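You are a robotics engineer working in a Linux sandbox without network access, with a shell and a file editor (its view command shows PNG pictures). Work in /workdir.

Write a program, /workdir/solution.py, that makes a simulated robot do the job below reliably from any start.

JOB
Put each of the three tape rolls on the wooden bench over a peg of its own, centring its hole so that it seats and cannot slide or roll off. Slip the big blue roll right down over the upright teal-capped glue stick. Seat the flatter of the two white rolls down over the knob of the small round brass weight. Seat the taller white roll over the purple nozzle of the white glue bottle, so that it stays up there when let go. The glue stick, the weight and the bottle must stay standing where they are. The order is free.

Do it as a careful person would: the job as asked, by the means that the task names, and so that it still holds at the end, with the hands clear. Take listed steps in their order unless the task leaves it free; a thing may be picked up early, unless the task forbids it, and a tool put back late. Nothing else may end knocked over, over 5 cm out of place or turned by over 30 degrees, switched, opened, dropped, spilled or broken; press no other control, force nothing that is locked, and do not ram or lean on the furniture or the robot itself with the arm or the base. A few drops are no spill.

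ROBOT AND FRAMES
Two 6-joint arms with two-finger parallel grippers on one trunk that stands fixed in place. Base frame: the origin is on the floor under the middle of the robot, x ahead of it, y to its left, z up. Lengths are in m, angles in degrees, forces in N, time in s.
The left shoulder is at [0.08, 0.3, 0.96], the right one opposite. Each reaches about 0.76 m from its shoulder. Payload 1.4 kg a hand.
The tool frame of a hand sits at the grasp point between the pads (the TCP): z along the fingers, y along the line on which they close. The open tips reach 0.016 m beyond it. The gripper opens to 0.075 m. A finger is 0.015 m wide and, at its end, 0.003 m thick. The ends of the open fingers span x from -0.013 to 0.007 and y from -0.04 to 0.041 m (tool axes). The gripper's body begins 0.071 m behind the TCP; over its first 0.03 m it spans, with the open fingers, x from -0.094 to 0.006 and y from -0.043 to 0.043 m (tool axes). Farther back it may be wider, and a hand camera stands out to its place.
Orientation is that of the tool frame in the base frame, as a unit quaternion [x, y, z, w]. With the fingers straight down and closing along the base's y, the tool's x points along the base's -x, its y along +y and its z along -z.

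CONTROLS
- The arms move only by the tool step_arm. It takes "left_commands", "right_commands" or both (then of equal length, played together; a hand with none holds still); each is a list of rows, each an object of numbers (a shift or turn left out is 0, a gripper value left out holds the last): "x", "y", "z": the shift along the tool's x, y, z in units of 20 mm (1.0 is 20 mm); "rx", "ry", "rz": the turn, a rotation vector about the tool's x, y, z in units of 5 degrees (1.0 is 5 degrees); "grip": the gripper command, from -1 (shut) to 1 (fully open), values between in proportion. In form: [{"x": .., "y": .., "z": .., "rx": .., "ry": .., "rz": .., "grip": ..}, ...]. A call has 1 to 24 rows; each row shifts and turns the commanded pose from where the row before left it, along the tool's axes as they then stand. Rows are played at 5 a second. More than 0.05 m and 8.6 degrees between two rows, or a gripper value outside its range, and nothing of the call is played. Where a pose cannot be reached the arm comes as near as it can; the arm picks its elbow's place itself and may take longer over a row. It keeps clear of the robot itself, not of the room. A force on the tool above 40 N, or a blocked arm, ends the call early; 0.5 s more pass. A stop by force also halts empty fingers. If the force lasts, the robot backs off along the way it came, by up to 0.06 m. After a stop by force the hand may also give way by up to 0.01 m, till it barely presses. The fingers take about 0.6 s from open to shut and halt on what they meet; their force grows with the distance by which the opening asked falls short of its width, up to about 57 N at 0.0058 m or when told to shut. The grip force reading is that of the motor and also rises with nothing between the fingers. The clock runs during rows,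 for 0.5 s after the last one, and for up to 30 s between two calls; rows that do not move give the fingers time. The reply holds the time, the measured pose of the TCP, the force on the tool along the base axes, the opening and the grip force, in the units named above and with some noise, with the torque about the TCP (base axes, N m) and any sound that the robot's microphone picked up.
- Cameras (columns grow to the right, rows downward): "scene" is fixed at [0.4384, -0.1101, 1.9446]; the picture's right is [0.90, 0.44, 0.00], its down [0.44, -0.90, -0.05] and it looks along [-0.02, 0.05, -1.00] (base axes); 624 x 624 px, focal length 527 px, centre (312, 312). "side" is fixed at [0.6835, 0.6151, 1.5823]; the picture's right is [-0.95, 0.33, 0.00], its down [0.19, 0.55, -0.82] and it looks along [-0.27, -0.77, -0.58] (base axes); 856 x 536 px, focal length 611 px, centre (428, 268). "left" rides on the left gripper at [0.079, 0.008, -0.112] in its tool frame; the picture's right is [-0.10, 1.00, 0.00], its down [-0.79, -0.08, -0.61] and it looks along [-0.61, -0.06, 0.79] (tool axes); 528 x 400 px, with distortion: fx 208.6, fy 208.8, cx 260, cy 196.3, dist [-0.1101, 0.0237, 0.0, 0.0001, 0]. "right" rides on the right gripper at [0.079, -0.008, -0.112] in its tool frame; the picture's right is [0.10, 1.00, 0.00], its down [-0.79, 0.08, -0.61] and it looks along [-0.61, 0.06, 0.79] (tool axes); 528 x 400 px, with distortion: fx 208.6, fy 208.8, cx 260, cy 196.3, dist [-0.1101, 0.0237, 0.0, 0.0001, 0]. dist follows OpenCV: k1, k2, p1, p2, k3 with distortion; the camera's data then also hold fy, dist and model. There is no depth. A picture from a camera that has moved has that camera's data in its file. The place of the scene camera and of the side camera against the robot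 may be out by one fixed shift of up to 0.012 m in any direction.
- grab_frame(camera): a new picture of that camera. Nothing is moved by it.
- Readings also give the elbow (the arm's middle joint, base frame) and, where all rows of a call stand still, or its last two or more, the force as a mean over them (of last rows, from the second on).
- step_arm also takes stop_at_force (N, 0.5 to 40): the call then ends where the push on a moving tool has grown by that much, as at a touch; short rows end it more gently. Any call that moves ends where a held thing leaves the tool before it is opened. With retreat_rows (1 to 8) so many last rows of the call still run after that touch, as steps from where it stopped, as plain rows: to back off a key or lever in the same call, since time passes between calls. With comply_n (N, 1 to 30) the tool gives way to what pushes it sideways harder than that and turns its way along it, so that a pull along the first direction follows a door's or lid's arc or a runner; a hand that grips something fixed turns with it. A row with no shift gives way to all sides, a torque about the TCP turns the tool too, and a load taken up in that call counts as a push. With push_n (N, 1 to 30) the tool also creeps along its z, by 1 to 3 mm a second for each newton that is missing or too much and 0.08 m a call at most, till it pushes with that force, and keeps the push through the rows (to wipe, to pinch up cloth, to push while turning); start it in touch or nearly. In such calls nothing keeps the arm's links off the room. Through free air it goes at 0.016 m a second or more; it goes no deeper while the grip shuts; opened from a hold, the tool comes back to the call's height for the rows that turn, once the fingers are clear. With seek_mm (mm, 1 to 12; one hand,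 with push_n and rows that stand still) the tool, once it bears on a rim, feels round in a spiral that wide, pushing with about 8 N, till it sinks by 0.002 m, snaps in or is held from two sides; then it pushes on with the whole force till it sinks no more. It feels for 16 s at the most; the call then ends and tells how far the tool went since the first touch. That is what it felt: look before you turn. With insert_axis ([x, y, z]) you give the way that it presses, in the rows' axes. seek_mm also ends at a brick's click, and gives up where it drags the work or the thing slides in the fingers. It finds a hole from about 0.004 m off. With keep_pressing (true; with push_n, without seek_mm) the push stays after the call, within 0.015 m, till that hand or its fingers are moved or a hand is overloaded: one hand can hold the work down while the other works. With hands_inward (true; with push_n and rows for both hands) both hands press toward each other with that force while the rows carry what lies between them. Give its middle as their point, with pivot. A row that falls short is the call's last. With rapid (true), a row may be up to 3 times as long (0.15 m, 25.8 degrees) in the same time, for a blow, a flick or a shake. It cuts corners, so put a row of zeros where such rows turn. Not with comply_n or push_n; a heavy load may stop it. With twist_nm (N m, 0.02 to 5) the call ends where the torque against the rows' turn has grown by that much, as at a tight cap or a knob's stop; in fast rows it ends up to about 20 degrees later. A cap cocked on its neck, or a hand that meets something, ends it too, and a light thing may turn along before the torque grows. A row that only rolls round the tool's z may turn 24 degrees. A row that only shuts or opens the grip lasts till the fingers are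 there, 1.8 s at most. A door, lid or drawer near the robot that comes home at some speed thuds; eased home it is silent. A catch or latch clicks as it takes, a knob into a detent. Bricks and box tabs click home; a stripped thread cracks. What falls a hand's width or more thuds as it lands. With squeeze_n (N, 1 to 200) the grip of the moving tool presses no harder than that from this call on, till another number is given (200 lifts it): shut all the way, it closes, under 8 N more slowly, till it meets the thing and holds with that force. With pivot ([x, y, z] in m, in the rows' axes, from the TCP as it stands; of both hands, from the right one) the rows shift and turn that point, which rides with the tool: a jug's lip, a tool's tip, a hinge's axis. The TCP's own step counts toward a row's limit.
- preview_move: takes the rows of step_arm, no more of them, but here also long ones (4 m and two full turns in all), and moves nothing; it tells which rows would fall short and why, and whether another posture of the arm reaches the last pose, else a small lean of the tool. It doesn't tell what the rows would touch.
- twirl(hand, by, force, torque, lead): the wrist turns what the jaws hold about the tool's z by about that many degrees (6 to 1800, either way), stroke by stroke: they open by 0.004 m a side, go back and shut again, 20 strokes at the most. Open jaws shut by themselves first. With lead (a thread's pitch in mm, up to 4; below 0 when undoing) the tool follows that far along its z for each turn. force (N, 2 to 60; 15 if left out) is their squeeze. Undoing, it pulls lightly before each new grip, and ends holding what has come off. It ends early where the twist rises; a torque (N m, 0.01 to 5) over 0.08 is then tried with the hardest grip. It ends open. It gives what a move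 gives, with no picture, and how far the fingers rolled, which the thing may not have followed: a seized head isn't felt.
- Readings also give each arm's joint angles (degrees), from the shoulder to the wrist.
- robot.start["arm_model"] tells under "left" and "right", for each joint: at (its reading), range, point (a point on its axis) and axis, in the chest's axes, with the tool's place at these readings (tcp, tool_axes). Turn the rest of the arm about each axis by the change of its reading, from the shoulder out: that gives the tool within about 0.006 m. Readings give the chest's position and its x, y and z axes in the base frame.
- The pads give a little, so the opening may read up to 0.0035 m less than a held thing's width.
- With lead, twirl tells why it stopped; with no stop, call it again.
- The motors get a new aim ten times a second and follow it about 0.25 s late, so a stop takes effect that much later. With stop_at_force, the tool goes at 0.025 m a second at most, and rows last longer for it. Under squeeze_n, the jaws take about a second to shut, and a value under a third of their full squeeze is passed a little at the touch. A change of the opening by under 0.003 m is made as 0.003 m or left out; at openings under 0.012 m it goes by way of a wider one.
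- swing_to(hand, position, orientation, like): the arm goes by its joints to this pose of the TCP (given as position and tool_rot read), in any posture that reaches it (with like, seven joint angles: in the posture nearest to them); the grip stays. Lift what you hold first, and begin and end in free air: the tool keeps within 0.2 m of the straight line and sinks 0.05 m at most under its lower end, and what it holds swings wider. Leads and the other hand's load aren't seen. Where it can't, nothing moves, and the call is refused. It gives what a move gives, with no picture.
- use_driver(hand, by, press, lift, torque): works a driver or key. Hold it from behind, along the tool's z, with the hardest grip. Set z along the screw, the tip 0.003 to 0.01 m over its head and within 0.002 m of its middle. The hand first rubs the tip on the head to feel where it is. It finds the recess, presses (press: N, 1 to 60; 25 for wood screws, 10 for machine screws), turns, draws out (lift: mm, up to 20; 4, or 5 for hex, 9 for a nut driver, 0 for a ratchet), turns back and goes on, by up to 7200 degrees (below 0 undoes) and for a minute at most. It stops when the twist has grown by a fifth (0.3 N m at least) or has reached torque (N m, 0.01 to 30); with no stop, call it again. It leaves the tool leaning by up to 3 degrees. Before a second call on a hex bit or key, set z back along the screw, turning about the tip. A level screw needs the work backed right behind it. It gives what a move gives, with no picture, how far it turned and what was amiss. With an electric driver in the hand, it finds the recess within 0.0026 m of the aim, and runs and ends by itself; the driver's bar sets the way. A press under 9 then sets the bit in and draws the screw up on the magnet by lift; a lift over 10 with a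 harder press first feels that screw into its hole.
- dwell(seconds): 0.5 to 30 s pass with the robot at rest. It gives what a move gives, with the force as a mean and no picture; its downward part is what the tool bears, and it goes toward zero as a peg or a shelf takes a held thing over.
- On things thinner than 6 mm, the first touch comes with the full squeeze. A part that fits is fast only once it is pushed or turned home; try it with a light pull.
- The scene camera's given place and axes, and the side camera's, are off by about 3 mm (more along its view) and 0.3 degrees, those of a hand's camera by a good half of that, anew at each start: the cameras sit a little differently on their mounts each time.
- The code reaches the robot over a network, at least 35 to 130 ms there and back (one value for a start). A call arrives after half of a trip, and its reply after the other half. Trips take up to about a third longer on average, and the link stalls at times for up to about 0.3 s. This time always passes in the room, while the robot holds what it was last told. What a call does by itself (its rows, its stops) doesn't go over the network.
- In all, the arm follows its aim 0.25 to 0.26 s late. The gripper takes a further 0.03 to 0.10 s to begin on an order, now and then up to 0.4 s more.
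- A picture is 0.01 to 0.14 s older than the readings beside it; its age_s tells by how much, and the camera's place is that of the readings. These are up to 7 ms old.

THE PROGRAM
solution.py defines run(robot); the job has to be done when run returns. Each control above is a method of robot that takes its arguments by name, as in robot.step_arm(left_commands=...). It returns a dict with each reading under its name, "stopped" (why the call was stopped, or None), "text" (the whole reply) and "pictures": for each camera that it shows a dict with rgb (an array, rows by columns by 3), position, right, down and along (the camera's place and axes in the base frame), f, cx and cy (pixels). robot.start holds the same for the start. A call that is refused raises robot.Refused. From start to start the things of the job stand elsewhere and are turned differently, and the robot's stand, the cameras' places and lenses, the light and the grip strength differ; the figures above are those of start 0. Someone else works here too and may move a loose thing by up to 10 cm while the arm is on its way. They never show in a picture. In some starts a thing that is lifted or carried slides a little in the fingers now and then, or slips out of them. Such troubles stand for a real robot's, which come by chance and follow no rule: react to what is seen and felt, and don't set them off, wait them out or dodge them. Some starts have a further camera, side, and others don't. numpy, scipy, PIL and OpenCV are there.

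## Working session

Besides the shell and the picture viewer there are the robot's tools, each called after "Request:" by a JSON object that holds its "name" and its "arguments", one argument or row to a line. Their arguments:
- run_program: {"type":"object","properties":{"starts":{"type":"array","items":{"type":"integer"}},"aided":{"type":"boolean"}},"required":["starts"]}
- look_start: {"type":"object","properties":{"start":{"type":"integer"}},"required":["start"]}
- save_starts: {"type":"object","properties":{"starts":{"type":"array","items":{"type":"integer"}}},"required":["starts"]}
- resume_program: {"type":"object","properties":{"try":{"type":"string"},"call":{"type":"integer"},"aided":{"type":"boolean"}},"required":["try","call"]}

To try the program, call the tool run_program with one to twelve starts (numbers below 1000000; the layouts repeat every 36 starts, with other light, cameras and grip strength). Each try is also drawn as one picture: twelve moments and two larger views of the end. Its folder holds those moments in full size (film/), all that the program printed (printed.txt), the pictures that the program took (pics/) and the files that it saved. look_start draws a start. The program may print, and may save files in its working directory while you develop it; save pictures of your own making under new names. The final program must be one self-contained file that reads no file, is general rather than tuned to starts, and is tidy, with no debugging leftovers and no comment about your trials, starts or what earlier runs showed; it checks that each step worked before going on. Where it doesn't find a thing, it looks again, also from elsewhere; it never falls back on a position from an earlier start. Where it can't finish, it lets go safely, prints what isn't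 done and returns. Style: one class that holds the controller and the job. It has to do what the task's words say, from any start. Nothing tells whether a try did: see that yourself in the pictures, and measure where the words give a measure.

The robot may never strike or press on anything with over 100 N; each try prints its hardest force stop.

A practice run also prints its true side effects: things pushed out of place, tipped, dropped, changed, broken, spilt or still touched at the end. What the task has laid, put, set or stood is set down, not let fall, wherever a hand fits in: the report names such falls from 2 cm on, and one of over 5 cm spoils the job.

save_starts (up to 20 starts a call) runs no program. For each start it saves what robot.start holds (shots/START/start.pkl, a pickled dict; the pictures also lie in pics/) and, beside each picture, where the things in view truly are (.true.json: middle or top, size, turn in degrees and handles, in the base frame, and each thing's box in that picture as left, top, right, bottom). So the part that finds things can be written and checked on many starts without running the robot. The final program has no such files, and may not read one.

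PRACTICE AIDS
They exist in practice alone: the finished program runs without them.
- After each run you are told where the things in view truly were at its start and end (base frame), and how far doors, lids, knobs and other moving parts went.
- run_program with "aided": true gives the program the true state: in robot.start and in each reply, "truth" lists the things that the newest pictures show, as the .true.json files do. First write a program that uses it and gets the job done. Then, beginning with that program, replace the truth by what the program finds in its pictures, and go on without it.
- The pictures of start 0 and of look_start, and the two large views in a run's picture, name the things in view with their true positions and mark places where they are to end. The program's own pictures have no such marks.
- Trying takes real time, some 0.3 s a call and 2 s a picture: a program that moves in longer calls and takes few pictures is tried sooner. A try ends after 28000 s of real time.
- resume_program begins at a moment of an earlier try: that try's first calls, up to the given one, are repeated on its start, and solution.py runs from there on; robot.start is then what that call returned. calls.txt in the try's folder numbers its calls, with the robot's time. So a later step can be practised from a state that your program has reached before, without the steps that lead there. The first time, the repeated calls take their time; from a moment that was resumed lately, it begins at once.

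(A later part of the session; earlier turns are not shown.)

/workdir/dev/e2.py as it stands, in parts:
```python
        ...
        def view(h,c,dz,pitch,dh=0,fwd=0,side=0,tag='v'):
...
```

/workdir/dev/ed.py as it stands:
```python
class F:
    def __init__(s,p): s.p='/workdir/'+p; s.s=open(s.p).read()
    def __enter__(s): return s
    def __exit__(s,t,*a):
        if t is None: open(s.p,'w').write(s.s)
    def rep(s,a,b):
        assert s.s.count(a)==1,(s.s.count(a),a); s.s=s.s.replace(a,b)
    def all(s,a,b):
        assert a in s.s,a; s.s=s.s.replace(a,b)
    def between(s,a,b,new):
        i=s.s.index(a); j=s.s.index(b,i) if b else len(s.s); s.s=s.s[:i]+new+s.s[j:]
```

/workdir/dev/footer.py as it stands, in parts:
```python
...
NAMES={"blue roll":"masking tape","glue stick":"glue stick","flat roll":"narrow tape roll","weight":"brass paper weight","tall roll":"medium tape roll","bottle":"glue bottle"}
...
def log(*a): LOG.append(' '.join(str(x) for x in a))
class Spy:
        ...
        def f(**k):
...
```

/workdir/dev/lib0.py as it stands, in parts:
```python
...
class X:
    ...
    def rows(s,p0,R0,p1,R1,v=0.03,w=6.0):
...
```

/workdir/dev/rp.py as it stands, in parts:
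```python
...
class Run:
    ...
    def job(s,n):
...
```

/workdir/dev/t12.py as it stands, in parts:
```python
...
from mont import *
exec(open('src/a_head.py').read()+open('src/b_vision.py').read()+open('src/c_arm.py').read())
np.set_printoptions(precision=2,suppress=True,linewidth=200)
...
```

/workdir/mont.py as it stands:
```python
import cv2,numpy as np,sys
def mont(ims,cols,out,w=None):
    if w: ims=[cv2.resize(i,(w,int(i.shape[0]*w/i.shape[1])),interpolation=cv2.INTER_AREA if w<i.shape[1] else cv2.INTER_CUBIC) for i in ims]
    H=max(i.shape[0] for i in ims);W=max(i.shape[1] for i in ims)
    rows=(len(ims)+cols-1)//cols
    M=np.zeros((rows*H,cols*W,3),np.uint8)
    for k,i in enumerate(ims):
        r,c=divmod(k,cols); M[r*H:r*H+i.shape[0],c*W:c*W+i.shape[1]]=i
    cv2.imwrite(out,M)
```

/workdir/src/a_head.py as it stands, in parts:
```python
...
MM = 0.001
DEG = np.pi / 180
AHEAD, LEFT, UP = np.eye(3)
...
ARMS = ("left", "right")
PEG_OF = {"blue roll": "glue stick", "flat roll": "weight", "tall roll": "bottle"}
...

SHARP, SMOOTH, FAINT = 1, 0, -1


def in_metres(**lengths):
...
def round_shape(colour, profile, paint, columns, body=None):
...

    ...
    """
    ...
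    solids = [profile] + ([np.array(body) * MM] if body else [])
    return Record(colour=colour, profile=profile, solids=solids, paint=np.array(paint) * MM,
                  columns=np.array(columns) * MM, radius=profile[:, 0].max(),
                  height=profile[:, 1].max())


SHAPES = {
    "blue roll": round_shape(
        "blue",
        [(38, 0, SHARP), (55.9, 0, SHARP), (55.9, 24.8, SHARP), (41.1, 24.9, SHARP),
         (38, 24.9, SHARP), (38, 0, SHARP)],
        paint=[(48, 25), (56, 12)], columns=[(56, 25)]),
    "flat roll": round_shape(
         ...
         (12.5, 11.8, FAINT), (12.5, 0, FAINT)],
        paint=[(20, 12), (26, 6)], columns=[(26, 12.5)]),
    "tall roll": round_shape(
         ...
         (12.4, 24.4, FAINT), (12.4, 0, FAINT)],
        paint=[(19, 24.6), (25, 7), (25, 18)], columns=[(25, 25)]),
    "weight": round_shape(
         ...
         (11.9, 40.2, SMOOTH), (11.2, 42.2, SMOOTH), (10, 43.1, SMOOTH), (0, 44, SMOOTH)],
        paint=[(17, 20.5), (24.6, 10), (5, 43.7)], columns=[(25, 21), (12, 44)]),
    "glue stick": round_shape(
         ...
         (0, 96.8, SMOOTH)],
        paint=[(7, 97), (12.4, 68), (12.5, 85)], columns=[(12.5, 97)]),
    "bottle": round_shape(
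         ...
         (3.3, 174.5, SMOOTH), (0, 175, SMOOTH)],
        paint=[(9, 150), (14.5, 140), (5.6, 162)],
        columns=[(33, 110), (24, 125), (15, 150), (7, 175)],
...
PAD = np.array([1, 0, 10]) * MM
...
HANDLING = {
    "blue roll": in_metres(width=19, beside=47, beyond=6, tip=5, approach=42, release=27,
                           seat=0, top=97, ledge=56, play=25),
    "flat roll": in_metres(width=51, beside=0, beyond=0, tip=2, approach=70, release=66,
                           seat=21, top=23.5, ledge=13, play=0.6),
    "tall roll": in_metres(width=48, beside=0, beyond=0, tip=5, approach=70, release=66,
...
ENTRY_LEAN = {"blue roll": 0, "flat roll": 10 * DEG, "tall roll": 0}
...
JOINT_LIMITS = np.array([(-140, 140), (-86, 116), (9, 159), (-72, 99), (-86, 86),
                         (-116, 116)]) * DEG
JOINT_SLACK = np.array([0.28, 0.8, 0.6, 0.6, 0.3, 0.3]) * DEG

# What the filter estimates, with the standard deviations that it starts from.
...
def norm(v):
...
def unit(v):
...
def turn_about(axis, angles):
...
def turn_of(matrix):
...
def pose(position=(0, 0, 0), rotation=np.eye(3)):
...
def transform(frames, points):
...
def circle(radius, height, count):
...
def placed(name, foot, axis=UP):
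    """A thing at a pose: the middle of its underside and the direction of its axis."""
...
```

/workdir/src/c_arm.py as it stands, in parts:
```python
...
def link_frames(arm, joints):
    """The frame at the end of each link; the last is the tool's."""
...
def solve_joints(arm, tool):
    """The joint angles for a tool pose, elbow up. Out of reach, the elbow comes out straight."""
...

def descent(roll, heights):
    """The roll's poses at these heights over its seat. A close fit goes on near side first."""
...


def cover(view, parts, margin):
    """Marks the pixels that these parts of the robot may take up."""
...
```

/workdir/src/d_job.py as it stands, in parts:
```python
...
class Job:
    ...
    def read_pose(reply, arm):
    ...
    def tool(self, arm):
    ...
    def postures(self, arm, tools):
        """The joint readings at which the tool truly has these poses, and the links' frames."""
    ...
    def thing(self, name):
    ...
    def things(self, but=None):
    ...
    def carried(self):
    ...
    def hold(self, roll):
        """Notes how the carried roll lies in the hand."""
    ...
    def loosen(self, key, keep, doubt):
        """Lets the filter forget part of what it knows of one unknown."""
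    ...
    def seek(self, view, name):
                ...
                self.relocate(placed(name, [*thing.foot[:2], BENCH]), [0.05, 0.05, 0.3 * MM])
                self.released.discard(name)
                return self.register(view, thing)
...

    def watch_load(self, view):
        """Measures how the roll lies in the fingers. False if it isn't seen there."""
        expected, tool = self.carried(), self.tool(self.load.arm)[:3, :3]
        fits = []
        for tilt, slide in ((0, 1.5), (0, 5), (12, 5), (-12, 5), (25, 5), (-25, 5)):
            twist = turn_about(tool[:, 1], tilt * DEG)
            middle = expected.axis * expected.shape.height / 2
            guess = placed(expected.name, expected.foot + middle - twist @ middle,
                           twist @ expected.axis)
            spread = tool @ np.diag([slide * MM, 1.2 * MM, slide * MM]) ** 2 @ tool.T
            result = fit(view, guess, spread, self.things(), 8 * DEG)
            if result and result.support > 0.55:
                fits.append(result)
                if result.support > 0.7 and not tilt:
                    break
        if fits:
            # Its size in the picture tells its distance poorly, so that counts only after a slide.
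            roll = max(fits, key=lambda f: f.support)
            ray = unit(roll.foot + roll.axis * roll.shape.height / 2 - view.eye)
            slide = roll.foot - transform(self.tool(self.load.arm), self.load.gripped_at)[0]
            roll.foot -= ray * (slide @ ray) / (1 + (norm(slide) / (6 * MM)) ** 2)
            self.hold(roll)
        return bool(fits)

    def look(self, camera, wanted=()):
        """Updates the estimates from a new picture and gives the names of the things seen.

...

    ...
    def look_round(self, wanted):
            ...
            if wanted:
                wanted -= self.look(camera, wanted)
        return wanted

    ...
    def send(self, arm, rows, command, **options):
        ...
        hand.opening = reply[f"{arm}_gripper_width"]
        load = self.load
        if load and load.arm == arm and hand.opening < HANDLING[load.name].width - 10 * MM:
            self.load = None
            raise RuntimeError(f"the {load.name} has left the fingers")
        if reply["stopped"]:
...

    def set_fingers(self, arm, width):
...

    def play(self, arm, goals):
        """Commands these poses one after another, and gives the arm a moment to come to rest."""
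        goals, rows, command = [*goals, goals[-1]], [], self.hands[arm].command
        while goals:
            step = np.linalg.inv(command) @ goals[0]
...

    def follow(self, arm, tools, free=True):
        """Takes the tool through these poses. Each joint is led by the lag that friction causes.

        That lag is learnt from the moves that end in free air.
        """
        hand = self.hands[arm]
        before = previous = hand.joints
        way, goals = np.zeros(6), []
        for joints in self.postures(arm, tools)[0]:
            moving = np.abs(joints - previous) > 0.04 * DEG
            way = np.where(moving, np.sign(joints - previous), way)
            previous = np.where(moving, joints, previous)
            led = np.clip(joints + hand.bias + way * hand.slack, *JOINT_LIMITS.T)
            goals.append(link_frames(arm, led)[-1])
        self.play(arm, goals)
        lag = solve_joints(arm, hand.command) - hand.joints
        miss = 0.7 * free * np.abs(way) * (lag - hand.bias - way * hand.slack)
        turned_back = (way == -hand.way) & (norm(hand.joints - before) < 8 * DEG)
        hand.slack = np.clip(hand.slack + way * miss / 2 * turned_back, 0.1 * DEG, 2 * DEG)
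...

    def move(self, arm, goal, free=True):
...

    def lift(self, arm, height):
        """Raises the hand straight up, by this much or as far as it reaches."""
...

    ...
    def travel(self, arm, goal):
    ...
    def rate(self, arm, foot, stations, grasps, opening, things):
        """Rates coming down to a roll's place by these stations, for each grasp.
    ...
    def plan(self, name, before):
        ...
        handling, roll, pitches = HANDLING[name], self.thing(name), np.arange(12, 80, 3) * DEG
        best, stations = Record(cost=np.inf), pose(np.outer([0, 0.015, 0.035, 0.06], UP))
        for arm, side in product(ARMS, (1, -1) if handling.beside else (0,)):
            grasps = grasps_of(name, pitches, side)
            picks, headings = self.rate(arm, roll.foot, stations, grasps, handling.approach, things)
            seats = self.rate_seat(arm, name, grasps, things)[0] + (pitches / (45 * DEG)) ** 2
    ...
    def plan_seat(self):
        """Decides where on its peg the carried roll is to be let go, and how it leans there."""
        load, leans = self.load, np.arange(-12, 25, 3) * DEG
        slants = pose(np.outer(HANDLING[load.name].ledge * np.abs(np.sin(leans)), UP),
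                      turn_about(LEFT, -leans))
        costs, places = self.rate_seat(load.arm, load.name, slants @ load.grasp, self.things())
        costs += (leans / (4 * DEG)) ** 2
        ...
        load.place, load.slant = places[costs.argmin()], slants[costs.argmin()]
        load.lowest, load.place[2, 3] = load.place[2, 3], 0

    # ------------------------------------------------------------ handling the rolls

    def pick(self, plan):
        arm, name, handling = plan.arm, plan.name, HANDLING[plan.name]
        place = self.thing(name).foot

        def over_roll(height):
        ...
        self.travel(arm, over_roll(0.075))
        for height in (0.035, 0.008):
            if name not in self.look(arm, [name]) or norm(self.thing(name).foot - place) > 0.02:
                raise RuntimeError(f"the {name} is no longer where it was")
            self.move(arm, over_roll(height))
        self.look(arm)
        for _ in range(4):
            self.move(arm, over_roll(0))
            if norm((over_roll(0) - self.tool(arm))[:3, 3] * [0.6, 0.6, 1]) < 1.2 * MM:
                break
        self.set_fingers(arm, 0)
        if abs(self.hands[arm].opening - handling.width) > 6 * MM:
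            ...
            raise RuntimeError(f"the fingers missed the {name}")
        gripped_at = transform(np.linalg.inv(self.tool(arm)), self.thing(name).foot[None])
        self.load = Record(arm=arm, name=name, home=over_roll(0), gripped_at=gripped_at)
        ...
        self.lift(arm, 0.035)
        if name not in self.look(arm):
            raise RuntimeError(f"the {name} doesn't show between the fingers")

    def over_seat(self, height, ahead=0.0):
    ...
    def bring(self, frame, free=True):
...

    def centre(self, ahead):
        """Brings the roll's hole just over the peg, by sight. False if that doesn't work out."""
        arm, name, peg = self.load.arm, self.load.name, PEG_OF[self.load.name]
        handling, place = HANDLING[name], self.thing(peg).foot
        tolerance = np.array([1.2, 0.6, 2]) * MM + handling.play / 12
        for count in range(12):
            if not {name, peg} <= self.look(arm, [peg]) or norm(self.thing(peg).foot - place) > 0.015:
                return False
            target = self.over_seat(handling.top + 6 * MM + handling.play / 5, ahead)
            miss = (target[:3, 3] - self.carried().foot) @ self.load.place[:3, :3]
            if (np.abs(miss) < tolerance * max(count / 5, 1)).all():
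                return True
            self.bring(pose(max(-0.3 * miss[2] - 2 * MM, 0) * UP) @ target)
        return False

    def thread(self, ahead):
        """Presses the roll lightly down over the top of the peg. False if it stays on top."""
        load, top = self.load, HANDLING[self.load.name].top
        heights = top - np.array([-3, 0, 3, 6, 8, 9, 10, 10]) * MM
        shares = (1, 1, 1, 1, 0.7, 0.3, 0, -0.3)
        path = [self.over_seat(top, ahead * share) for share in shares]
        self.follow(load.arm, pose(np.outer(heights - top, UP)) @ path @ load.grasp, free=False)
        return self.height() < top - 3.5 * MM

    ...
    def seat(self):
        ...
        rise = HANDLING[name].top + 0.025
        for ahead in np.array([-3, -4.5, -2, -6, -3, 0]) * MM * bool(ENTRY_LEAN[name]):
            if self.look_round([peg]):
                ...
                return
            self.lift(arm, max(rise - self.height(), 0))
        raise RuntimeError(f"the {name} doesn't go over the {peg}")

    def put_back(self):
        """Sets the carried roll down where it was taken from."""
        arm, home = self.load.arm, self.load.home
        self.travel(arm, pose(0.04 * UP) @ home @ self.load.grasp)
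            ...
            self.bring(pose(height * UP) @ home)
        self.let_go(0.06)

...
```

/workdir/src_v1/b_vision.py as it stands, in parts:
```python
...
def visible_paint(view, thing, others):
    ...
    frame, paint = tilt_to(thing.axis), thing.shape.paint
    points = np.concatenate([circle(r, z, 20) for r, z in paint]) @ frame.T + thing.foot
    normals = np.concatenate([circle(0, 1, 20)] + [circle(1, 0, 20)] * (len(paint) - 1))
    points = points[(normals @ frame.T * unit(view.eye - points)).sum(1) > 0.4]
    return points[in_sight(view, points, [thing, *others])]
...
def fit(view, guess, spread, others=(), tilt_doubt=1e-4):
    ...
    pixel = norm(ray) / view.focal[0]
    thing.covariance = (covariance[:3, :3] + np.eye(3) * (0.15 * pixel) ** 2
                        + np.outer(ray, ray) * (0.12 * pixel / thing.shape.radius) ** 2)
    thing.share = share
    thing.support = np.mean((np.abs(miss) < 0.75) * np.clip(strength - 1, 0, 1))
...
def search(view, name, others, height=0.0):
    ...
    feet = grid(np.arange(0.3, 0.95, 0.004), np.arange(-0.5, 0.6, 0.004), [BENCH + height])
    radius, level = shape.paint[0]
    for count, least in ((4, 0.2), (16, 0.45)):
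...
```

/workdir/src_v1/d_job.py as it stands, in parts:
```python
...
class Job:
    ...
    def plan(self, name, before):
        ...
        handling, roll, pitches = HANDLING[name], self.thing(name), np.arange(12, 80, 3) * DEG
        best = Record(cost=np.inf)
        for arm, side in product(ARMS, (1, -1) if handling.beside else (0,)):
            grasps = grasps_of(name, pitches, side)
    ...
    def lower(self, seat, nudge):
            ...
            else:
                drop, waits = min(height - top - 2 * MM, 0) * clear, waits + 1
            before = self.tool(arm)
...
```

View /workdir/v/a.png

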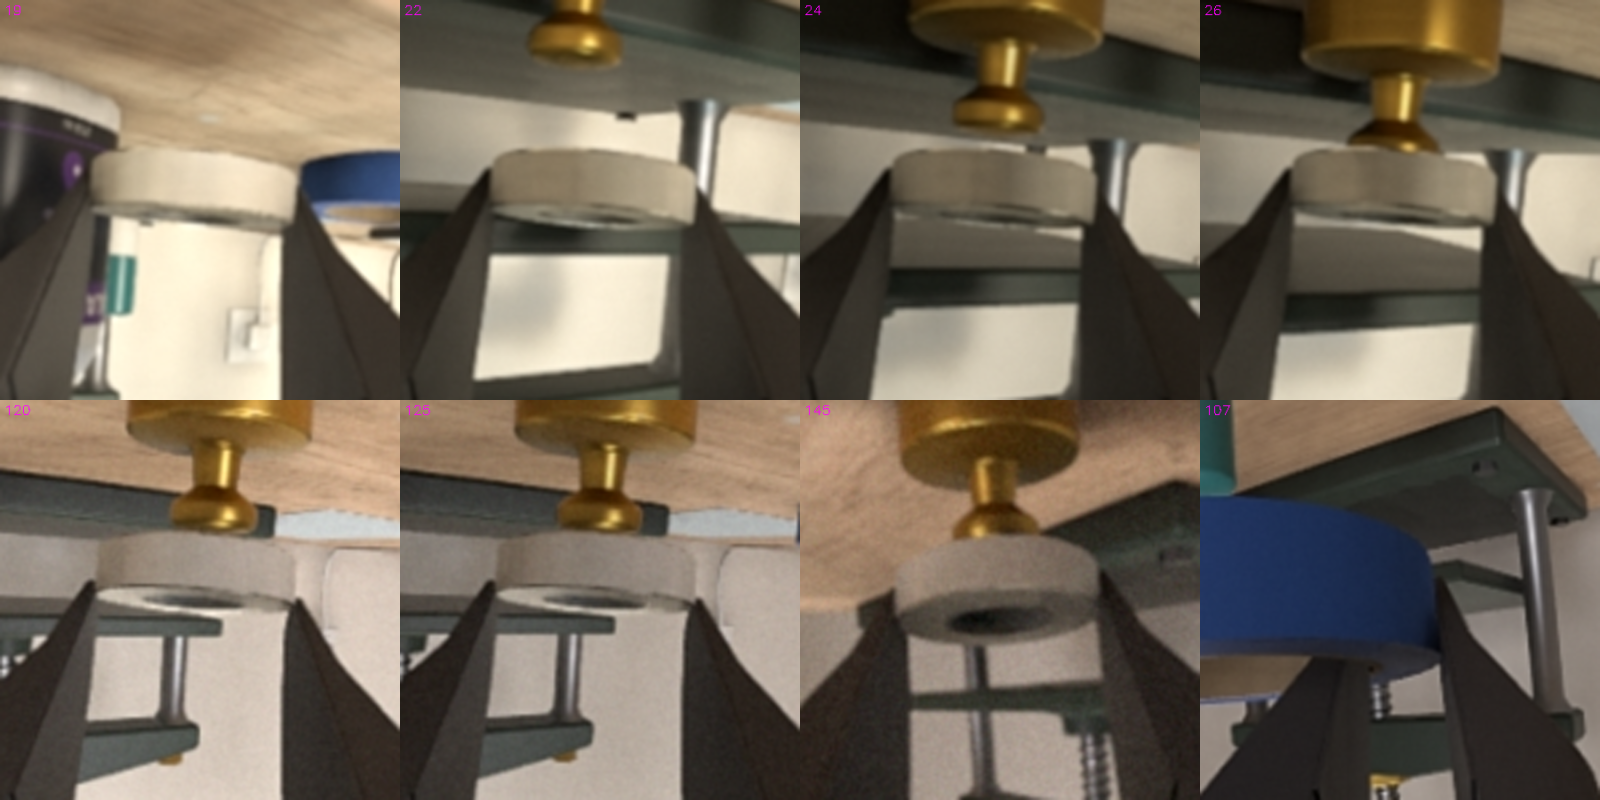

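```bash
cd /workdir && python3 - <<'EOF'
import re
for run in ('009_start1','008_start1','009_start4'):
    n=0; prev=None; o=[]
    for l in open(f'runs/{run}/log.txt'):
        m=re.match(r'#(\d+)',l)
        if m: n=int(m.group(1))
        if l.startswith('PLAN'): o.append('\n'+l[:40]); prev=None
        if 'inhand' in l:
            v=[float(x) for x in re.findall(r'-?\d+\.\d*',l)]
            if prev is None or max(abs(a-b) for a,b in zip(v[:3],prev))>1.2 or abs(v[3]-prev[3])>2.5: o.append('#%d %s h%.0f;'%(n,v[:5],v[8])); prev=v[:4]
    print(run,' '.join(o))
EOF
sed -n 15,30p runs/009_start1/calls.txt | cut -c1-200; cat runs/009_start1/printed.txt
```

```text
009_start1 #20 [7.7, -1.2, 22.5, 31.2, -0.8] h37; #97 [8.5, -0.1, 22.6, 41.4, -0.1] h54; #112 [10.2, -0.5, 22.6, 51.7, -0.3] h52; #150 [4.2, -1.1, 15.1, 31.5, -0.1] h31; #225 [4.0, -0.8, 16.3, 31.6, -0.4] h50;
008_start1 
PLAN flat roll right cost 14.1 pitch 30  #19 [5.1, -0.8, 14.3, 30.7, -0.2] h38; #32 [5.4, -0.9, 13.8, 33.3, -0.1] h46; #49 [6.2, -1.5, 12.5, 35.1, 0.2] h47; #55 [5.3, -1.1, 13.9, 36.1, 0.1] h46; 
PLAN blue roll left cost 11.1 pitch 48 h #104 [10.8, -46.8, 14.4, 48.4, 0.1] h27; 
PLAN blue roll left cost 10.4 pitch 48 h #147 [12.6, -46.8, 13.8, 48.4, 0.2] h26; #150 [8.7, -47.0, 17.9, 38.3, 1.5] h122; 
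PLAN tall roll right cost 11.1 pitch 51  #197 [8.2, -1.1, 19.6, 50.3, 0.6] h40; #204 [8.4, -1.2, 18.3, 50.9, -0.4] h2; 
PLAN tall roll right cost 11.0 pitch 51  #224 [14.7, -1.0, 17.2, 53.3, -1.1] h28; #227 [23.6, 0.2, 11.2, 65.5, -2.3] h205; #231 [17.5, -2.2, 12.5, 53.5, -1.5] h68; #233 [15.1, -1.2, 16.7, 53.1, -0.7] h24; 
PLAN tall roll right cost 3.1 pitch 60 h 
PLAN tall roll right cost 3.2 pitch 60 h 
PLAN tall roll right cost 3.3 pitch 60 h
009_start4 #20 [6.4, 0.9, 17.2, 34.7, -0.3] h36; #26 [7.9, -0.7, 16.6, 34.7, -0.2] h48; #32 [6.6, 0.7, 18.0, 34.2, -0.2] h50; #40 [7.9, -0.2, 16.6, 34.8, -1.0] h50; #70 [6.8, 0.8, 18.4, 34.0, 0.4] h51; #74 [7.9, -0.5, 16.7, 35.2, -0.6] h48; #80 [7.5, 1.2, 17.2, 34.9, -1.0] h52; #83 [8.4, -0.6, 17.1, 37.3, -0.8] h56; #105 [6.9, -0.2, 16.7, 40.0, 0.0] h56; #107 [7.9, 0.5, 18.7, 39.5, -0.2] h47; #114 [9.5, -0.6, 15.9, 41.0, 0.2] h49; #121 [8.2, -0.7, 15.2, 41.1, 0.6] h55; #123 [8.4, 0.3, 17.8, 40.7, -0.2] h53; #126 [9.2, -0.5, 15.7, 41.2, 0.1] h55; #143 [7.3, 0.8, 17.8, 40.5, -0.2] h70;
15 28.0 s grab_frame
16 29.3 s step_arm
17 30.3 s step_arm
18 32.5 s step_arm
19 34.2 s step_arm
20 34.3 s grab_frame
21 37.5 s step_arm
22 37.5 s grab_frame
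23 39.1 s step_arm
24 39.1 s grab_frame
25 40.5 s step_arm
26 40.5 s grab_frame
27 41.9 s step_arm
28 41.9 s grab_frame
29 44.7 s step_arm
30 46.1 s step_arm
pitch 31 [26.4 18.7 77.3 43.2  2.4 -1.5] 0.0
Setback: the weight can't be reached with this grasp.
  at call 129 _seat
pitch 32 [26.3 19.3 77.9 41.3  0.8 -1.4] 0.0
Not done: the blue roll is not on the glue stick.
Not done: the tall roll is not on the bottle.
calls 297 pics 133 t 297.0 real 365
```

```bash
cd /workdir && dev/lg.sh 009_start1 9 20 | cut -c1-250; python3 - <<'EOF'
import sys; sys.path+=['/workdir/dev']
from rp import *
for run,name,arm,rg in (('009_start1','flat roll','right',range(14,25)),('009_start1','flat roll','right',range(144,154)),('008_start1','blue roll','left',range(100,108)),('008_start1','blue roll','left',range(142,156)),('008_start1','tall roll','right',range(218,234))):
    r=Run(run); o=[]
    for n in rg:
        fn,k,c=r.calls[n]; t={x['name']:x for x in c.get('truth') or []}
        if fn=='step_arm' and NAMES[name] in t:
            m=min((x for x in r.snaps if x>=rg[0]+2)); j,_,_=r.job(m); j.hands[arm].joints=solve_joints(arm,j.read_pose(c,arm))
            p=transform(np.linalg.inv(j.tool(arm)),np.array([t[NAMES[name]]['centre']]))[0]*1e3
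            o.append('%d:%s w%.1f'%(n,p.round().astype(int),c[arm+'_gripper_width']*1e3)+(' '+str(t[NAMES[name]].get('tilt','')) ))
    print(run,name,' '.join(' '.join(o).split()))
print(t[NAMES[name]])
EOF
```

```text
#9 grip R {'grip': .8666666666666669} .0709
#10 R 20 [310.1 127.4 -108.1] off [.3 -.6 -3.]
#11 look R flat:.86 weig:.98 glue:.94/.9/1 blue:.93/.8/.7 chi 7,1,2,0,4
#12 R 5 [.6 3.9 -32.4] off [1.1 .5 1.7]
#13 look R flat:.86 weig:1.00 glue:.98/.9/1 blue:.85/1/.7 chi 1,1,2,0,3
#14 R 4 [-1.2 -.5 -28.6] off [-1.1 -1.3 -2.7]
#15 look R flat:.77/.9/1 weig:.92 glue:.94/.8/.8 blue:.80/1/.7 chi 2,3,5,0,4
#16 R 1 [1.4 -1. -5.3] off [.1 -1.8 -1.6]
#17 R 1 [-.2 1.9 1.5] off [-1.2 1.4 .3]
#18 grip R {'grip': -1.0} .0508
#19 R 5 [0. 0. 35.] off [-.4 -.2 .3]
#20 look R weig:.99 glue:.98/1/.8 blue:.92/1/.5 flat:.91/1/.9 chi 1,1,1,5 in [7.7 -1.2 22.5] p31.2 s-.8 t1.4 rel [-70.4 89. 36.6] err [-1. 0. .3] [-1.7 -0. -.2]
STEP _seat
009_start1 flat roll 14:[ 4 -2 19] w70.9 0 16:[ 2 1 13] w70.9 0 17:[ 1 -3 15] w70.9 0 18:[ 4 -3 19] w50.8 0 19:[ 5 -3 19] w50.8 0 21:[ 3 0 18] w50.8 11 23:[ 3 -1 18] w50.8 10
009_start1 flat roll 145:[ 8 -1 20] w69.9 0 147:[ 2 1 13] w69.9 0 148:[ 1 1 11] w51.0 0 149:[ 1 -1 11] w51.0 1 151:[ 0 2 11] w51.0 13 153:[ 0 1 11] w51.0 11
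008_start1 blue roll 100:[ 5 -44 6] w42.0 0 101:[ 4 -47 5] w42.0 0 102:[ 1 -47 5] w19.9 0 103:[ 2 -46 7] w19.9 2 106:[ 3 -42 8] w19.3 7
008_start1 blue roll 143:[ 4 -45 6] w42.3 0 144:[ 6 -46 5] w42.3 0 145:[ 2 -46 6] w19.5 1 146:[ 4 -45 7] w19.5 1 149:[ 2 -44 8] w18.0 12 151:[ 3 -44 9] w18.0 12 153:[ 2 -44 8] w18.0 12 155:[ 2 -44 8] w18.0 13
008_start1 tall roll 218:[18 0 5] w69.9 0 219:[6 0 7] w69.9 0 220:[6 1 7] w69.9 0 221:[6 0 8] w69.9 0 222:[4 1 7] w47.9 0 223:[5 2 9] w47.5 5 226:[4 4 8] w47.5 12 229:[5 2 8] w47.5 12 230:[5 1 9] w47.5 15 232:[4 2 8] w47.5 0
{'name': 'medium tape roll', 'centre': [0.476, -0.198, 0.918], 'size': [0.05, 0.05, 0.025], 'yaw': -41.0, 'tilt': 0, 'foot_top_z': [0.905, 0.93]}
```

```bash
cd /workdir && python3 - <<'EOF'
import sys; sys.path+=['/workdir/dev']
from rp import *
for run in ('008_start1','008_start2','008_start3','009_start1','009_start3','009_start4'):
    r=Run(run); last={}; o=[]
    for n,(fn,k,c) in enumerate(r.calls):
        if fn!='step_arm' or 'refused' in c: continue
        arm='left' if 'left_commands' in k else 'right'; rows=k[arm+'_commands']; p=np.array(c[arm+'_position'])*1e3
        if 'grip' in rows[0]: o.append('%d g%.1f %s'%(n,rows[0]['grip'],p-last[arm]))
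        last[arm]=p
    print(run,' '.join(' '.join(o).split()))
r=Run('009_start1')
for m in r.moves:
    if 12<=m[0]<=19: print(m[0],'dq',(m[5]-m[2])/DEG,'want',(m[4]-m[2])/DEG,'lag',(m[6]-m[5])/DEG)
for n in (16,17,18): print(r.calls[n][2]['right_joint angles'],r.calls[n][2]['right_position'],r.calls[n][2]['right_wrist_force'],r.calls[n][2]['t'])
print(r.calls[18][2]['text'][:600])
EOF
```

```text
008_start1 9 g0.9 [ 0.2 0. -0.2] 17 g-1.0 [ 0.1 -1.1 -2.4] 87 g0.8 [4.8 2.6 1.7] 93 g0.1 [0.1 0.3 0. ] 102 g-1.0 [ 0.2 1.3 -1.8] 131 g-0.3 [ 2.3 -0.1 1.9] 136 g0.1 [-0.7 0.1 -0.3] 145 g-1.0 [ 0. 0.8 -0.7] 181 g-0.3 [ 1.5 -0.1 -0.8] 187 g0.9 [-0.4 -1.8 2.5] 195 g-1.0 [ 0.1 0.6 -1.3] 206 g0.8 [-0.7 -0.5 -2. ] 211 g0.9 [-0.1 -0.4 0.3] 222 g-1.0 [-0.3 -0.4 -0.3] 235 g0.8 [ 0. -0.2 0. ] 240 g0.9 [-0.4 -0.3 0.1] 247 g0.9 [ 0. -0.1 0. ] 254 g0.9 [0. 0.1 0.1]
008_start2 9 g0.1 [ 0.5 -0.3 0. ] 18 g-1.0 [0.3 0.4 0. ] 34 g-0.3 [ 0.1 -0.7 -0.2] 39 g0.9 [-0.4 -0.2 -0.1] 47 g-1.0 [ 0. -0.1 -0.1] 73 g0.8 [-0.8 0.3 -0.2] 79 g0.9 [-0.2 0. 0.4] 87 g-1.0 [ 0.2 -0.5 -1.4] 107 g0.8 [-0.8 0.5 0.9]
008_start3 9 g0.9 [ 0.1 0. -0.2] 17 g-1.0 [ 0.1 -0.1 0. ] 44 g0.8 [0.4 0.1 0. ] 51 g0.1 [-1.4 -0.8 -0.4] 60 g-1.0 [ 0.6 0.7 -0.3] 78 g-0.3 [3.6 2.3 3.8] 85 g0.9 [-0.1 0. -0.1] 96 g-1.0 [-0.3 -0.2 -2.1] 112 g0.8 [1.1 0.6 1.3]
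009_start1 9 g0.9 [0.3 0.1 0.1] 18 g-1.0 [-0.1 1.6 5.6] 136 g0.8 [ 0. -0.2 -0.1] 140 g0.9 [-0.6 -0.8 1.3] 148 g-1.0 [-0.2 0. -1.8] 292 g0.8 [ 0.2 -0.2 0. ]
009_start3 9 g0.9 [0. 0.1 0. ] 17 g-1.0 [-0.3 0.4 -0.2] 82 g0.8 [-0.8 1.1 -0.4] 86 g0.9 [0.1 0.1 0.3] 94 g-1.0 [-0.1 0. -1.3] 172 g0.8 [-0.8 1.2 -0.4] 176 g0.9 [-0.2 -1. 0.2] 184 g-1.0 [-0.4 -0.1 -0.9] 258 g0.8 [-1.5 4.5 2.1] 262 g0.9 [0.2 0.1 0.4] 273 g-1.0 [ 0.2 -0.3 -1.1] 337 g0.8 [0.5 1.4 0. ] 341 g0.9 [-0.4 -0.4 1.3] 349 g-1.0 [-0.8 -0.5 -2.4] 427 g0.8 [-0.6 0. -0.9]
009_start4 9 g0.9 [-0.1 -0.1 0.2] 18 g-1.0 [-0.4 0.2 -0.2] 163 g0.8 [ 0.2 0.1 -0.4]
12 dq [  0.3  -1.3   9.6 -10.3  -0.7   0.2] want [  0.2  -1.2   9.6 -10.   -0.7   0.2] lag [ 0.2 -0.7  0.7 -0.7 -0.2  0.4]
14 dq [-0.3  1.   5.5 -6.  -0.3  0.3] want [-0.1  1.1  4.9 -5.6 -0.1  0.2] lag [-0.1  0.9  0.1 -0.4  0.   0.2]
16 dq [-0.2  0.7  0.6 -1.2  0.2 -0.4] want [-0.   0.5  0.4 -1.   0.2 -0.1] lag [-0.   0.7  0.2 -0.3  0.5 -0. ]
17 dq [ 0.4 -0.2 -0.1  0.6  0.1  0.4] want [ 0.2 -0.2 -0.1  0.2 -0.   0.3] lag [ 0.3 -0.8 -1.   0.5  0.1  0.2]
19 dq [ 0.  -1.1 -6.6  8.   0.1 -0.1] want [ 0.  -1.2 -6.2  7.4  0.   0. ] lag [ 0.1 -0.9 -0.6  0.1  0.1  0.1]
[38.9, 29.8, 0.0, 87.5, 33.4, 90.8, -2.0] [0.4327, -0.0041, 0.899] [0.1, -0.5, 1.3] 29.3
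[39.3, 29.6, 0.0, 87.3, 34.0, 90.9, -1.7] [0.4295, -0.0024, 0.9008] [0.5, -1.3, -2.1] 30.3
[39.5, 29.2, 0.0, 86.9, 34.4, 90.9, -1.7] [0.4294, -0.0008, 0.9064] [0.1, 0.0, 0.3] 32.5
t: 32.5
left_position: [0.2691, 0.3005, 1.081]
left_tool_rot: [-0.004, 0.964, -0.002, 0.267]
left_wrist_force: [0.3, -1.3, 1.5]
left_mean force: [0.95, -1.12, 1.56]
left_ft_torque: [0.02, 0.06, 0.04]
left_gripper_width: 0.075
left_gripper_force: 0.0
left_joint angles: [-0.4, -27.4, 0.0, 103.9, 72.4, 89.7, 0.2]
left_elbow: [-0.0412, 0.299, 1.1941]
right_position: [0.4294, -0.0008, 0.9064]
right_tool_rot: [-0.338, 0.906, 0.075, 0.244]
right_wrist_force: [0.1, 0.0, 0.3]
right_mean force: [0.65, 0.12, -0.8]
right_ft_torque: [-0.03, -0.03, -0.03]
right_gripper_width: 0.0508
right_gripper_force: 22.
```

```bash
cd /workdir && cat > dev/t14.py <<'EOF'
import sys; sys.path+=['/workdir/dev']
from rp import *
im=np.full((900,1500,3),255,np.uint8)
for row,(run,lo,hi) in enumerate((('009_start1',150,290),('009_start4',22,160),('009_start1',22,124))):
    r=Run(run); M=[m for m in r.moves if lo<m[0]<hi and len(r.calls[m[0]][1][m[1]+'_commands'])!=9]
    for j in range(6):
        x0,y0=125+250*j,150+300*row
        cv2.line(im,(x0-120,y0),(x0+120,y0),(0,0,0)); cv2.line(im,(x0,y0-140),(x0,y0+140),(0,0,0))
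        for t in (-1,1): cv2.line(im,(x0+70*t,y0-4),(x0+70*t,y0+4),(0,0,0)); cv2.line(im,(x0-4,y0+100*t),(x0+4,y0+100*t),(0,0,0))
        for m in M:
            dq=(m[5]-m[2])[j]/DEG; lag=(m[6]-m[5])[j]/DEG
            cv2.circle(im,(int(x0+70*np.clip(dq,-1.7,1.7)),int(y0-100*lag)),2,(200,0,0),-1)
cv2.imwrite('/workdir/v/a.png',im)
EOF
python3 dev/t14.py
```

```text
(no output)
```

View /workdir/v/a.png

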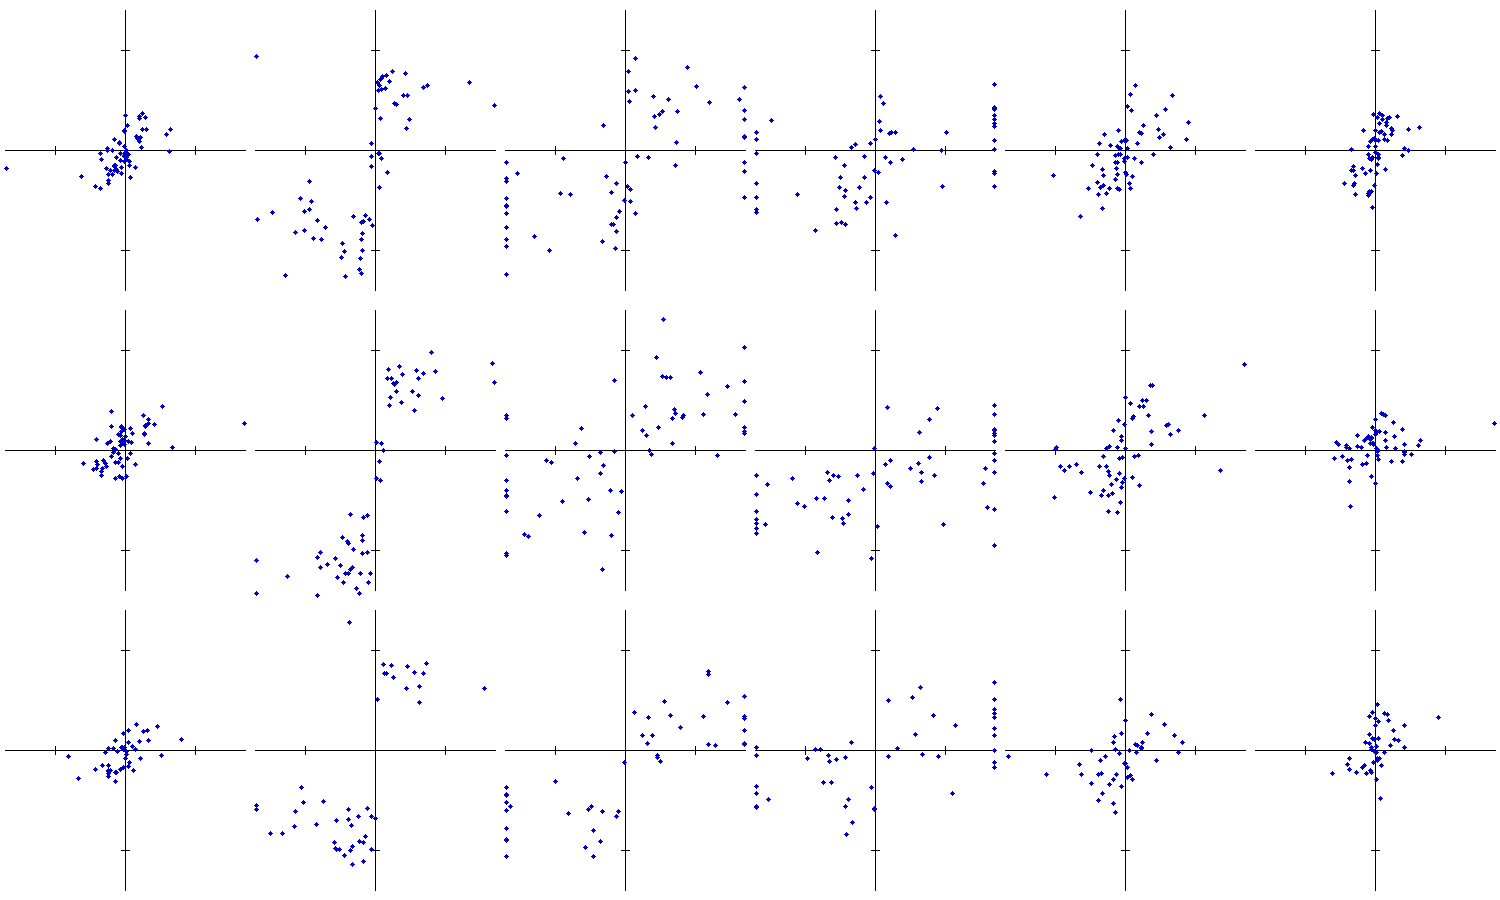

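```bash
cd /workdir && python3 - <<'EOF'
import sys; sys.path+=['/workdir/dev']
from ed import *
with F('src/a_head.py') as f:
    f.rep("SHARP, SMOOTH, FAINT = 1, 0, -1\n","SHARP, SMOOTH, FAINT = 1, 0, -1\nSIDE, TOP = 0, 1\n")
    f.rep('''    return Record(colour=colour, profile=profile, solids=solids, paint=np.array(paint) * MM,
                  columns=np.array(columns) * MM, radius=profile[:, 0].max(),
                  height=profile[:, 1].max())''','''    return Record(colour=colour, profile=profile, solids=solids, columns=np.array(columns) * MM,
                  paint=np.array(paint) * [MM, MM, 1], radius=profile[:, 0].max(),
                  height=profile[:, 1].max())''')
    f.rep("paint=[(48, 25), (56, 12)]","paint=[(48, 25, TOP), (56, 12, SIDE)]")
    f.rep("paint=[(20, 12), (26, 6)]","paint=[(20, 12, TOP), (26, 6, SIDE)]")
    f.rep("paint=[(19, 24.6), (25, 7), (25, 18)]","paint=[(19, 24.6, TOP), (25, 7, SIDE), (25, 18, SIDE)]")
    f.rep("paint=[(17, 20.5), (24.6, 10), (5, 43.7)], columns","paint=[(17, 20.5, TOP), (6, 43.7, TOP), (24.6, 10, SIDE), (11.9, 39, SIDE)],\n        columns")
    f.rep("paint=[(7, 97), (12.4, 68), (12.5, 85)]","paint=[(7, 97, TOP), (12.4, 68, SIDE), (12.5, 85, SIDE)]")
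    f.rep("paint=[(9, 150), (14.5, 140), (5.6, 162)]","paint=[(9, 150, TOP), (14.5, 140, SIDE), (5.6, 162, SIDE)]")
    f.rep("JOINT_SLACK = np.array([0.28, 0.8, 0.6, 0.6, 0.3, 0.3]) * DEG\n",
          "JOINT_SLACK = np.array([0.22, 0.78, 0.55, 0.42, 0.28, 0.22]) * DEG\nLEAST_STEP = np.array([0.05, 0.05, 0.07, 0.1, 0.2, 0.4]) * DEG\n")
with F('src/b_vision.py') as f:
    f.rep('''    points = np.concatenate([circle(r, z, 20) for r, z in paint]) @ frame.T + thing.foot
    normals = np.concatenate([circle(0, 1, 20)] + [circle(1, 0, 20)] * (len(paint) - 1))
''','''    points = np.concatenate([circle(r, z, 20) for r, z, _ in paint]) @ frame.T + thing.foot
    normals = np.concatenate([circle(TOP - face, face, 20) for face in paint[:, 2]])
''')
    f.rep("radius, level = shape.paint[0]","radius, level, _ = shape.paint[0]")
    f.rep('''    thing.covariance = (covariance[:3, :3] + np.eye(3) * (0.15 * pixel) ** 2
                        + np.outer(ray, ray) * (0.12 * pixel / thing.shape.radius) ** 2)
''','''    size_doubt = np.hypot(0.15 * pixel, (0.6 if thing.name in PEG_OF else 0.3) * MM)
    thing.covariance = (covariance[:3, :3] + np.eye(3) * (0.2 * pixel) ** 2
                        + np.outer(ray, ray) * (size_doubt / thing.shape.radius) ** 2)
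''')
with F('src/c_arm.py') as f:
    f.rep('''def cover(view''','''def slanted(radius, leans):
    """Poses of a roll that leans back by these angles and rests on its edge at this radius."""
    return pose(np.outer(radius * np.abs(np.sin(leans)), UP), turn_about(LEFT, -leans))


def cover(view''')
with F('src/d_job.py') as f:
    f.between("    def watch_load","    def look(self",'''    def watch_load(self, view):
        """Measures how the roll lies in the fingers. False if it isn't seen there."""
        expected, tool = self.carried(), self.tool(self.load.arm)
        pad, gripped_at = transform(tool, np.stack([PAD, self.load.gripped_at]))
        best, roll = 0.5, None
        for tilt, slide in [(0, 0.8)] + [(tilt, 2.5) for tilt in (0, 10, -10, 20, -20, 30, -30)]:
            twist = turn_about(tool[:3, 1], tilt * DEG)
            guess = placed(expected.name, pad + twist @ (expected.foot - pad), twist @ expected.axis)
            spread = tool[:3, :3] * np.square([slide * MM, MM, slide * MM]) @ tool[:3, :3].T
            result = fit(view, guess, spread, self.things(), 6 * DEG)
            merit = result.support - 0.02 * slide - 0.002 * abs(tilt) if result else 0
            if merit > best:
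                best, roll = merit, result
            if best > 0.78 and not tilt:
                break
        if roll:
            # Its size in the picture tells its distance poorly, so that counts only after a slide.
            ray = unit(roll.foot + roll.axis * roll.shape.height / 2 - view.eye)
            slid = roll.foot - gripped_at
            roll.foot -= ray * (slid @ ray) / (1 + (norm(slid) / (6 * MM)) ** 2)
            self.hold(roll)
        return roll is not None

''')
    f.between("    def play(self","        while goals:",'''    def play(self, arm, goals):
        """Commands these poses one after another."""
        goals, rows, command = list(goals), [], self.hands[arm].command
''')
    f.between("    def follow(self","        miss = 0.7",'''    def follow(self, arm, tools, free=True):
        """Takes the tool through these poses. Each joint is led by the lag that friction causes.

        The lead is taken back at the end, so that the arm doesn't creep on. The lag is learnt
        from the moves that end in free air.
        """
        hand = self.hands[arm]
        before = previous = hand.joints
        aims, way = [solve_joints(arm, hand.command)], np.zeros(6)
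        for joints in self.postures(arm, tools)[0]:
            moving = (np.abs(joints - previous) > LEAST_STEP) | (np.sign(joints - previous) == way)
            way = np.where(moving, np.sign(joints - previous), way)
            previous = np.where(moving, joints, previous)
            aims.append(np.where(moving, joints + hand.bias + way * hand.slack, aims[-1]))
        aims = np.array([*aims[1:], aims[-1], aims[-1], aims[-1] - way * hand.slack])
        self.play(arm, link_frames(arm, aims.clip(*JOINT_LIMITS.T))[-1])
        lag = solve_joints(arm, hand.command) - hand.joints
''')
    f.rep("(lag - hand.bias - way * hand.slack)","(lag - hand.bias)")
    f.rep('''    def lift(self''','''    def settle(self, arm, goal, tolerance):
        """Moves to a pose, and again while it is missed by more than (ahead, aside, up)."""
        aside = unit(goal[:3, 1] * [1, 1, 0])
        for _ in range(4):
            self.move(arm, goal)
            miss = np.array([np.cross(aside, UP), aside, UP]) @ (goal - self.tool(arm))[:3, 3]
            if (np.abs(miss) < tolerance).all():
                break

    def lift(self''')
    f.between("        load, leans = self.load","        costs, places = self.rate_seat",'''        load = self.load
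        leans = np.arange(*((-3, 7) if ENTRY_LEAN[load.name] else (-15, 22)), 3) * DEG
        slants = slanted(HANDLING[load.name].ledge, leans)
''')
    f.rep("        load.lowest, load.place[2, 3] = load.place[2, 3], 0\n","        load.lowest, load.place[2, 3] = load.place[2, 3], 0\n        load.planned_grasp = load.grasp\n")
    f.rep("        best, stations = Record(cost=np.inf), pose(np.outer([0, 0.015, 0.035, 0.06], UP))\n","        best = Record(cost=np.inf)\n")
    f.rep("self.rate(arm, roll.foot, stations, grasps, handling.approach, things)","self.rate(arm, roll.foot, APPROACH, grasps, handling.approach, things)")
    f.between("        for height in (0.035, 0.008):","        self.set_fingers(arm, 0)",'''        for height in (0.035, 0.01):
            if name not in self.look(arm):
                raise RuntimeError(f"the {name} is no longer where it was")
            self.move(arm, over_roll(height))
        self.look(arm)
        self.settle(arm, over_roll(0), np.array([2, 2, 1.2]) * MM)
''')
    f.rep("        place = self.thing(name).foot\n","")
    f.between("        gripped_at = transform(np","        self.released.discard",'''        roll = self.thing(name)
        gripped_at = transform(np.linalg.inv(self.tool(arm)), roll.foot[None])[0]
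        self.load = Record(arm=arm, name=name, home=roll.foot, gripped_at=gripped_at)
        self.hold(roll)
''')
    f.rep('''        if name not in self.look(arm):
            raise RuntimeError(f"the {name} doesn't show between the fingers")
''','''        self.look(arm)
''')
    f.between("    def centre(self","    def thread(self",'''    def centre(self, ahead):
        """Brings the roll's hole just over the peg, by sight. False if that doesn't work out."""
        load, handling = self.load, HANDLING[self.load.name]
        tolerance = np.array([1.6, 1, 2.5]) * MM + handling.play / 20
        for count in range(8):
            if not {load.name, PEG_OF[load.name]} <= self.look(load.arm):
                return False
            if norm(turn_of(load.grasp[:3, :3].T @ load.planned_grasp[:3, :3])) > 5 * DEG:
                return False
            target = self.over_seat(handling.top + 7 * MM + handling.play / 5, ahead)
            miss = (target[:3, 3] - self.carried().foot) @ load.place[:3, :3]
            if (np.abs(miss) < tolerance * max(count / 3, 1)).all():
                return True
            if miss[2] < -12 * MM:
                self.bring(pose(6 * MM * UP) @ target)
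            self.settle(load.arm, target @ load.grasp, tolerance)
        return False

''')
    f.rep("shares = (1, 1, 1, 1, 0.7, 0.3, 0, -0.3)","shares = (1, 1, 1, 1, 0.7, 0.4, 0.1, -0.15)")
    f.rep("top - 3.5 * MM","top - 2 * MM")
    f.rep("np.array([-3, -4.5, -2, -6, -3, 0])","np.array([-5.5, -7, -5.5, -9, -4, -7])")
    f.rep('''                self.look(arm, [name])
                return
''','''                self.look(arm)
                return
''')
    f.rep('''            self.lift(arm, max(rise - self.height(), 0))
''','''            self.lift(arm, max(rise - self.height(), 0))
            self.loosen(peg, 1, [MM, MM, 0])
''')
    f.between("        arm, home = self.load.arm, self.load.home","        self.let_go(0.06)",'''        load, leans = self.load, np.arange(-30, 31, 3) * DEG
        self.look(load.arm)
        slants = slanted(SHAPES[load.name].radius, leans)
        costs, headings = self.rate(load.arm, load.home, APPROACH, slants @ load.grasp,
                                    HANDLING[load.name].release, self.things())
        home = pose(load.home) @ (headings @ slants)[np.argmin(costs + (leans / (4 * DEG)) ** 2)]
        self.travel(load.arm, pose(0.04 * UP) @ home @ load.grasp)
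        for height in (0.01, 0.001):
            self.look(load.arm)
            self.bring(pose(height * UP) @ home)
''')
    f.rep('''                wanted -= self.look(camera, wanted)
        return wanted''','''                wanted -= self.look(camera, () if camera in ARMS and self.load else wanted)
        return wanted''')
with F('src/c_arm.py') as f:
    pass
with F('src/d_job.py') as f:
    f.all("APPROACH,","straight_down(),")
with F('src/c_arm.py') as f:
    f.rep('''def descent(''','''def straight_down():
    return pose(np.outer([0, 0.015, 0.035, 0.06], UP))


def descent(''')
EOF
python3 build.py && python3 dev/t13.py 8 28 29 30 31 32 33 34 35 10
```

```text
Traceback (most recent call last):
  File "/workdir/dev/t13.py", line 23, in <module>
    T=pose(j.thing(PEG_OF[n]).foot)@seat@j.load.grasp; g2,q=mg(T,HANDLING[n].release)
      ~~~~~~~~~~~~~~~~~~~~~~~~~~~~~^~~~~
ValueError: matmul: Input operand 1 does not have enough dimensions (has 0, gufunc core with signature (n?,k),(k,m?)->(n?,m?) requires 1)
```

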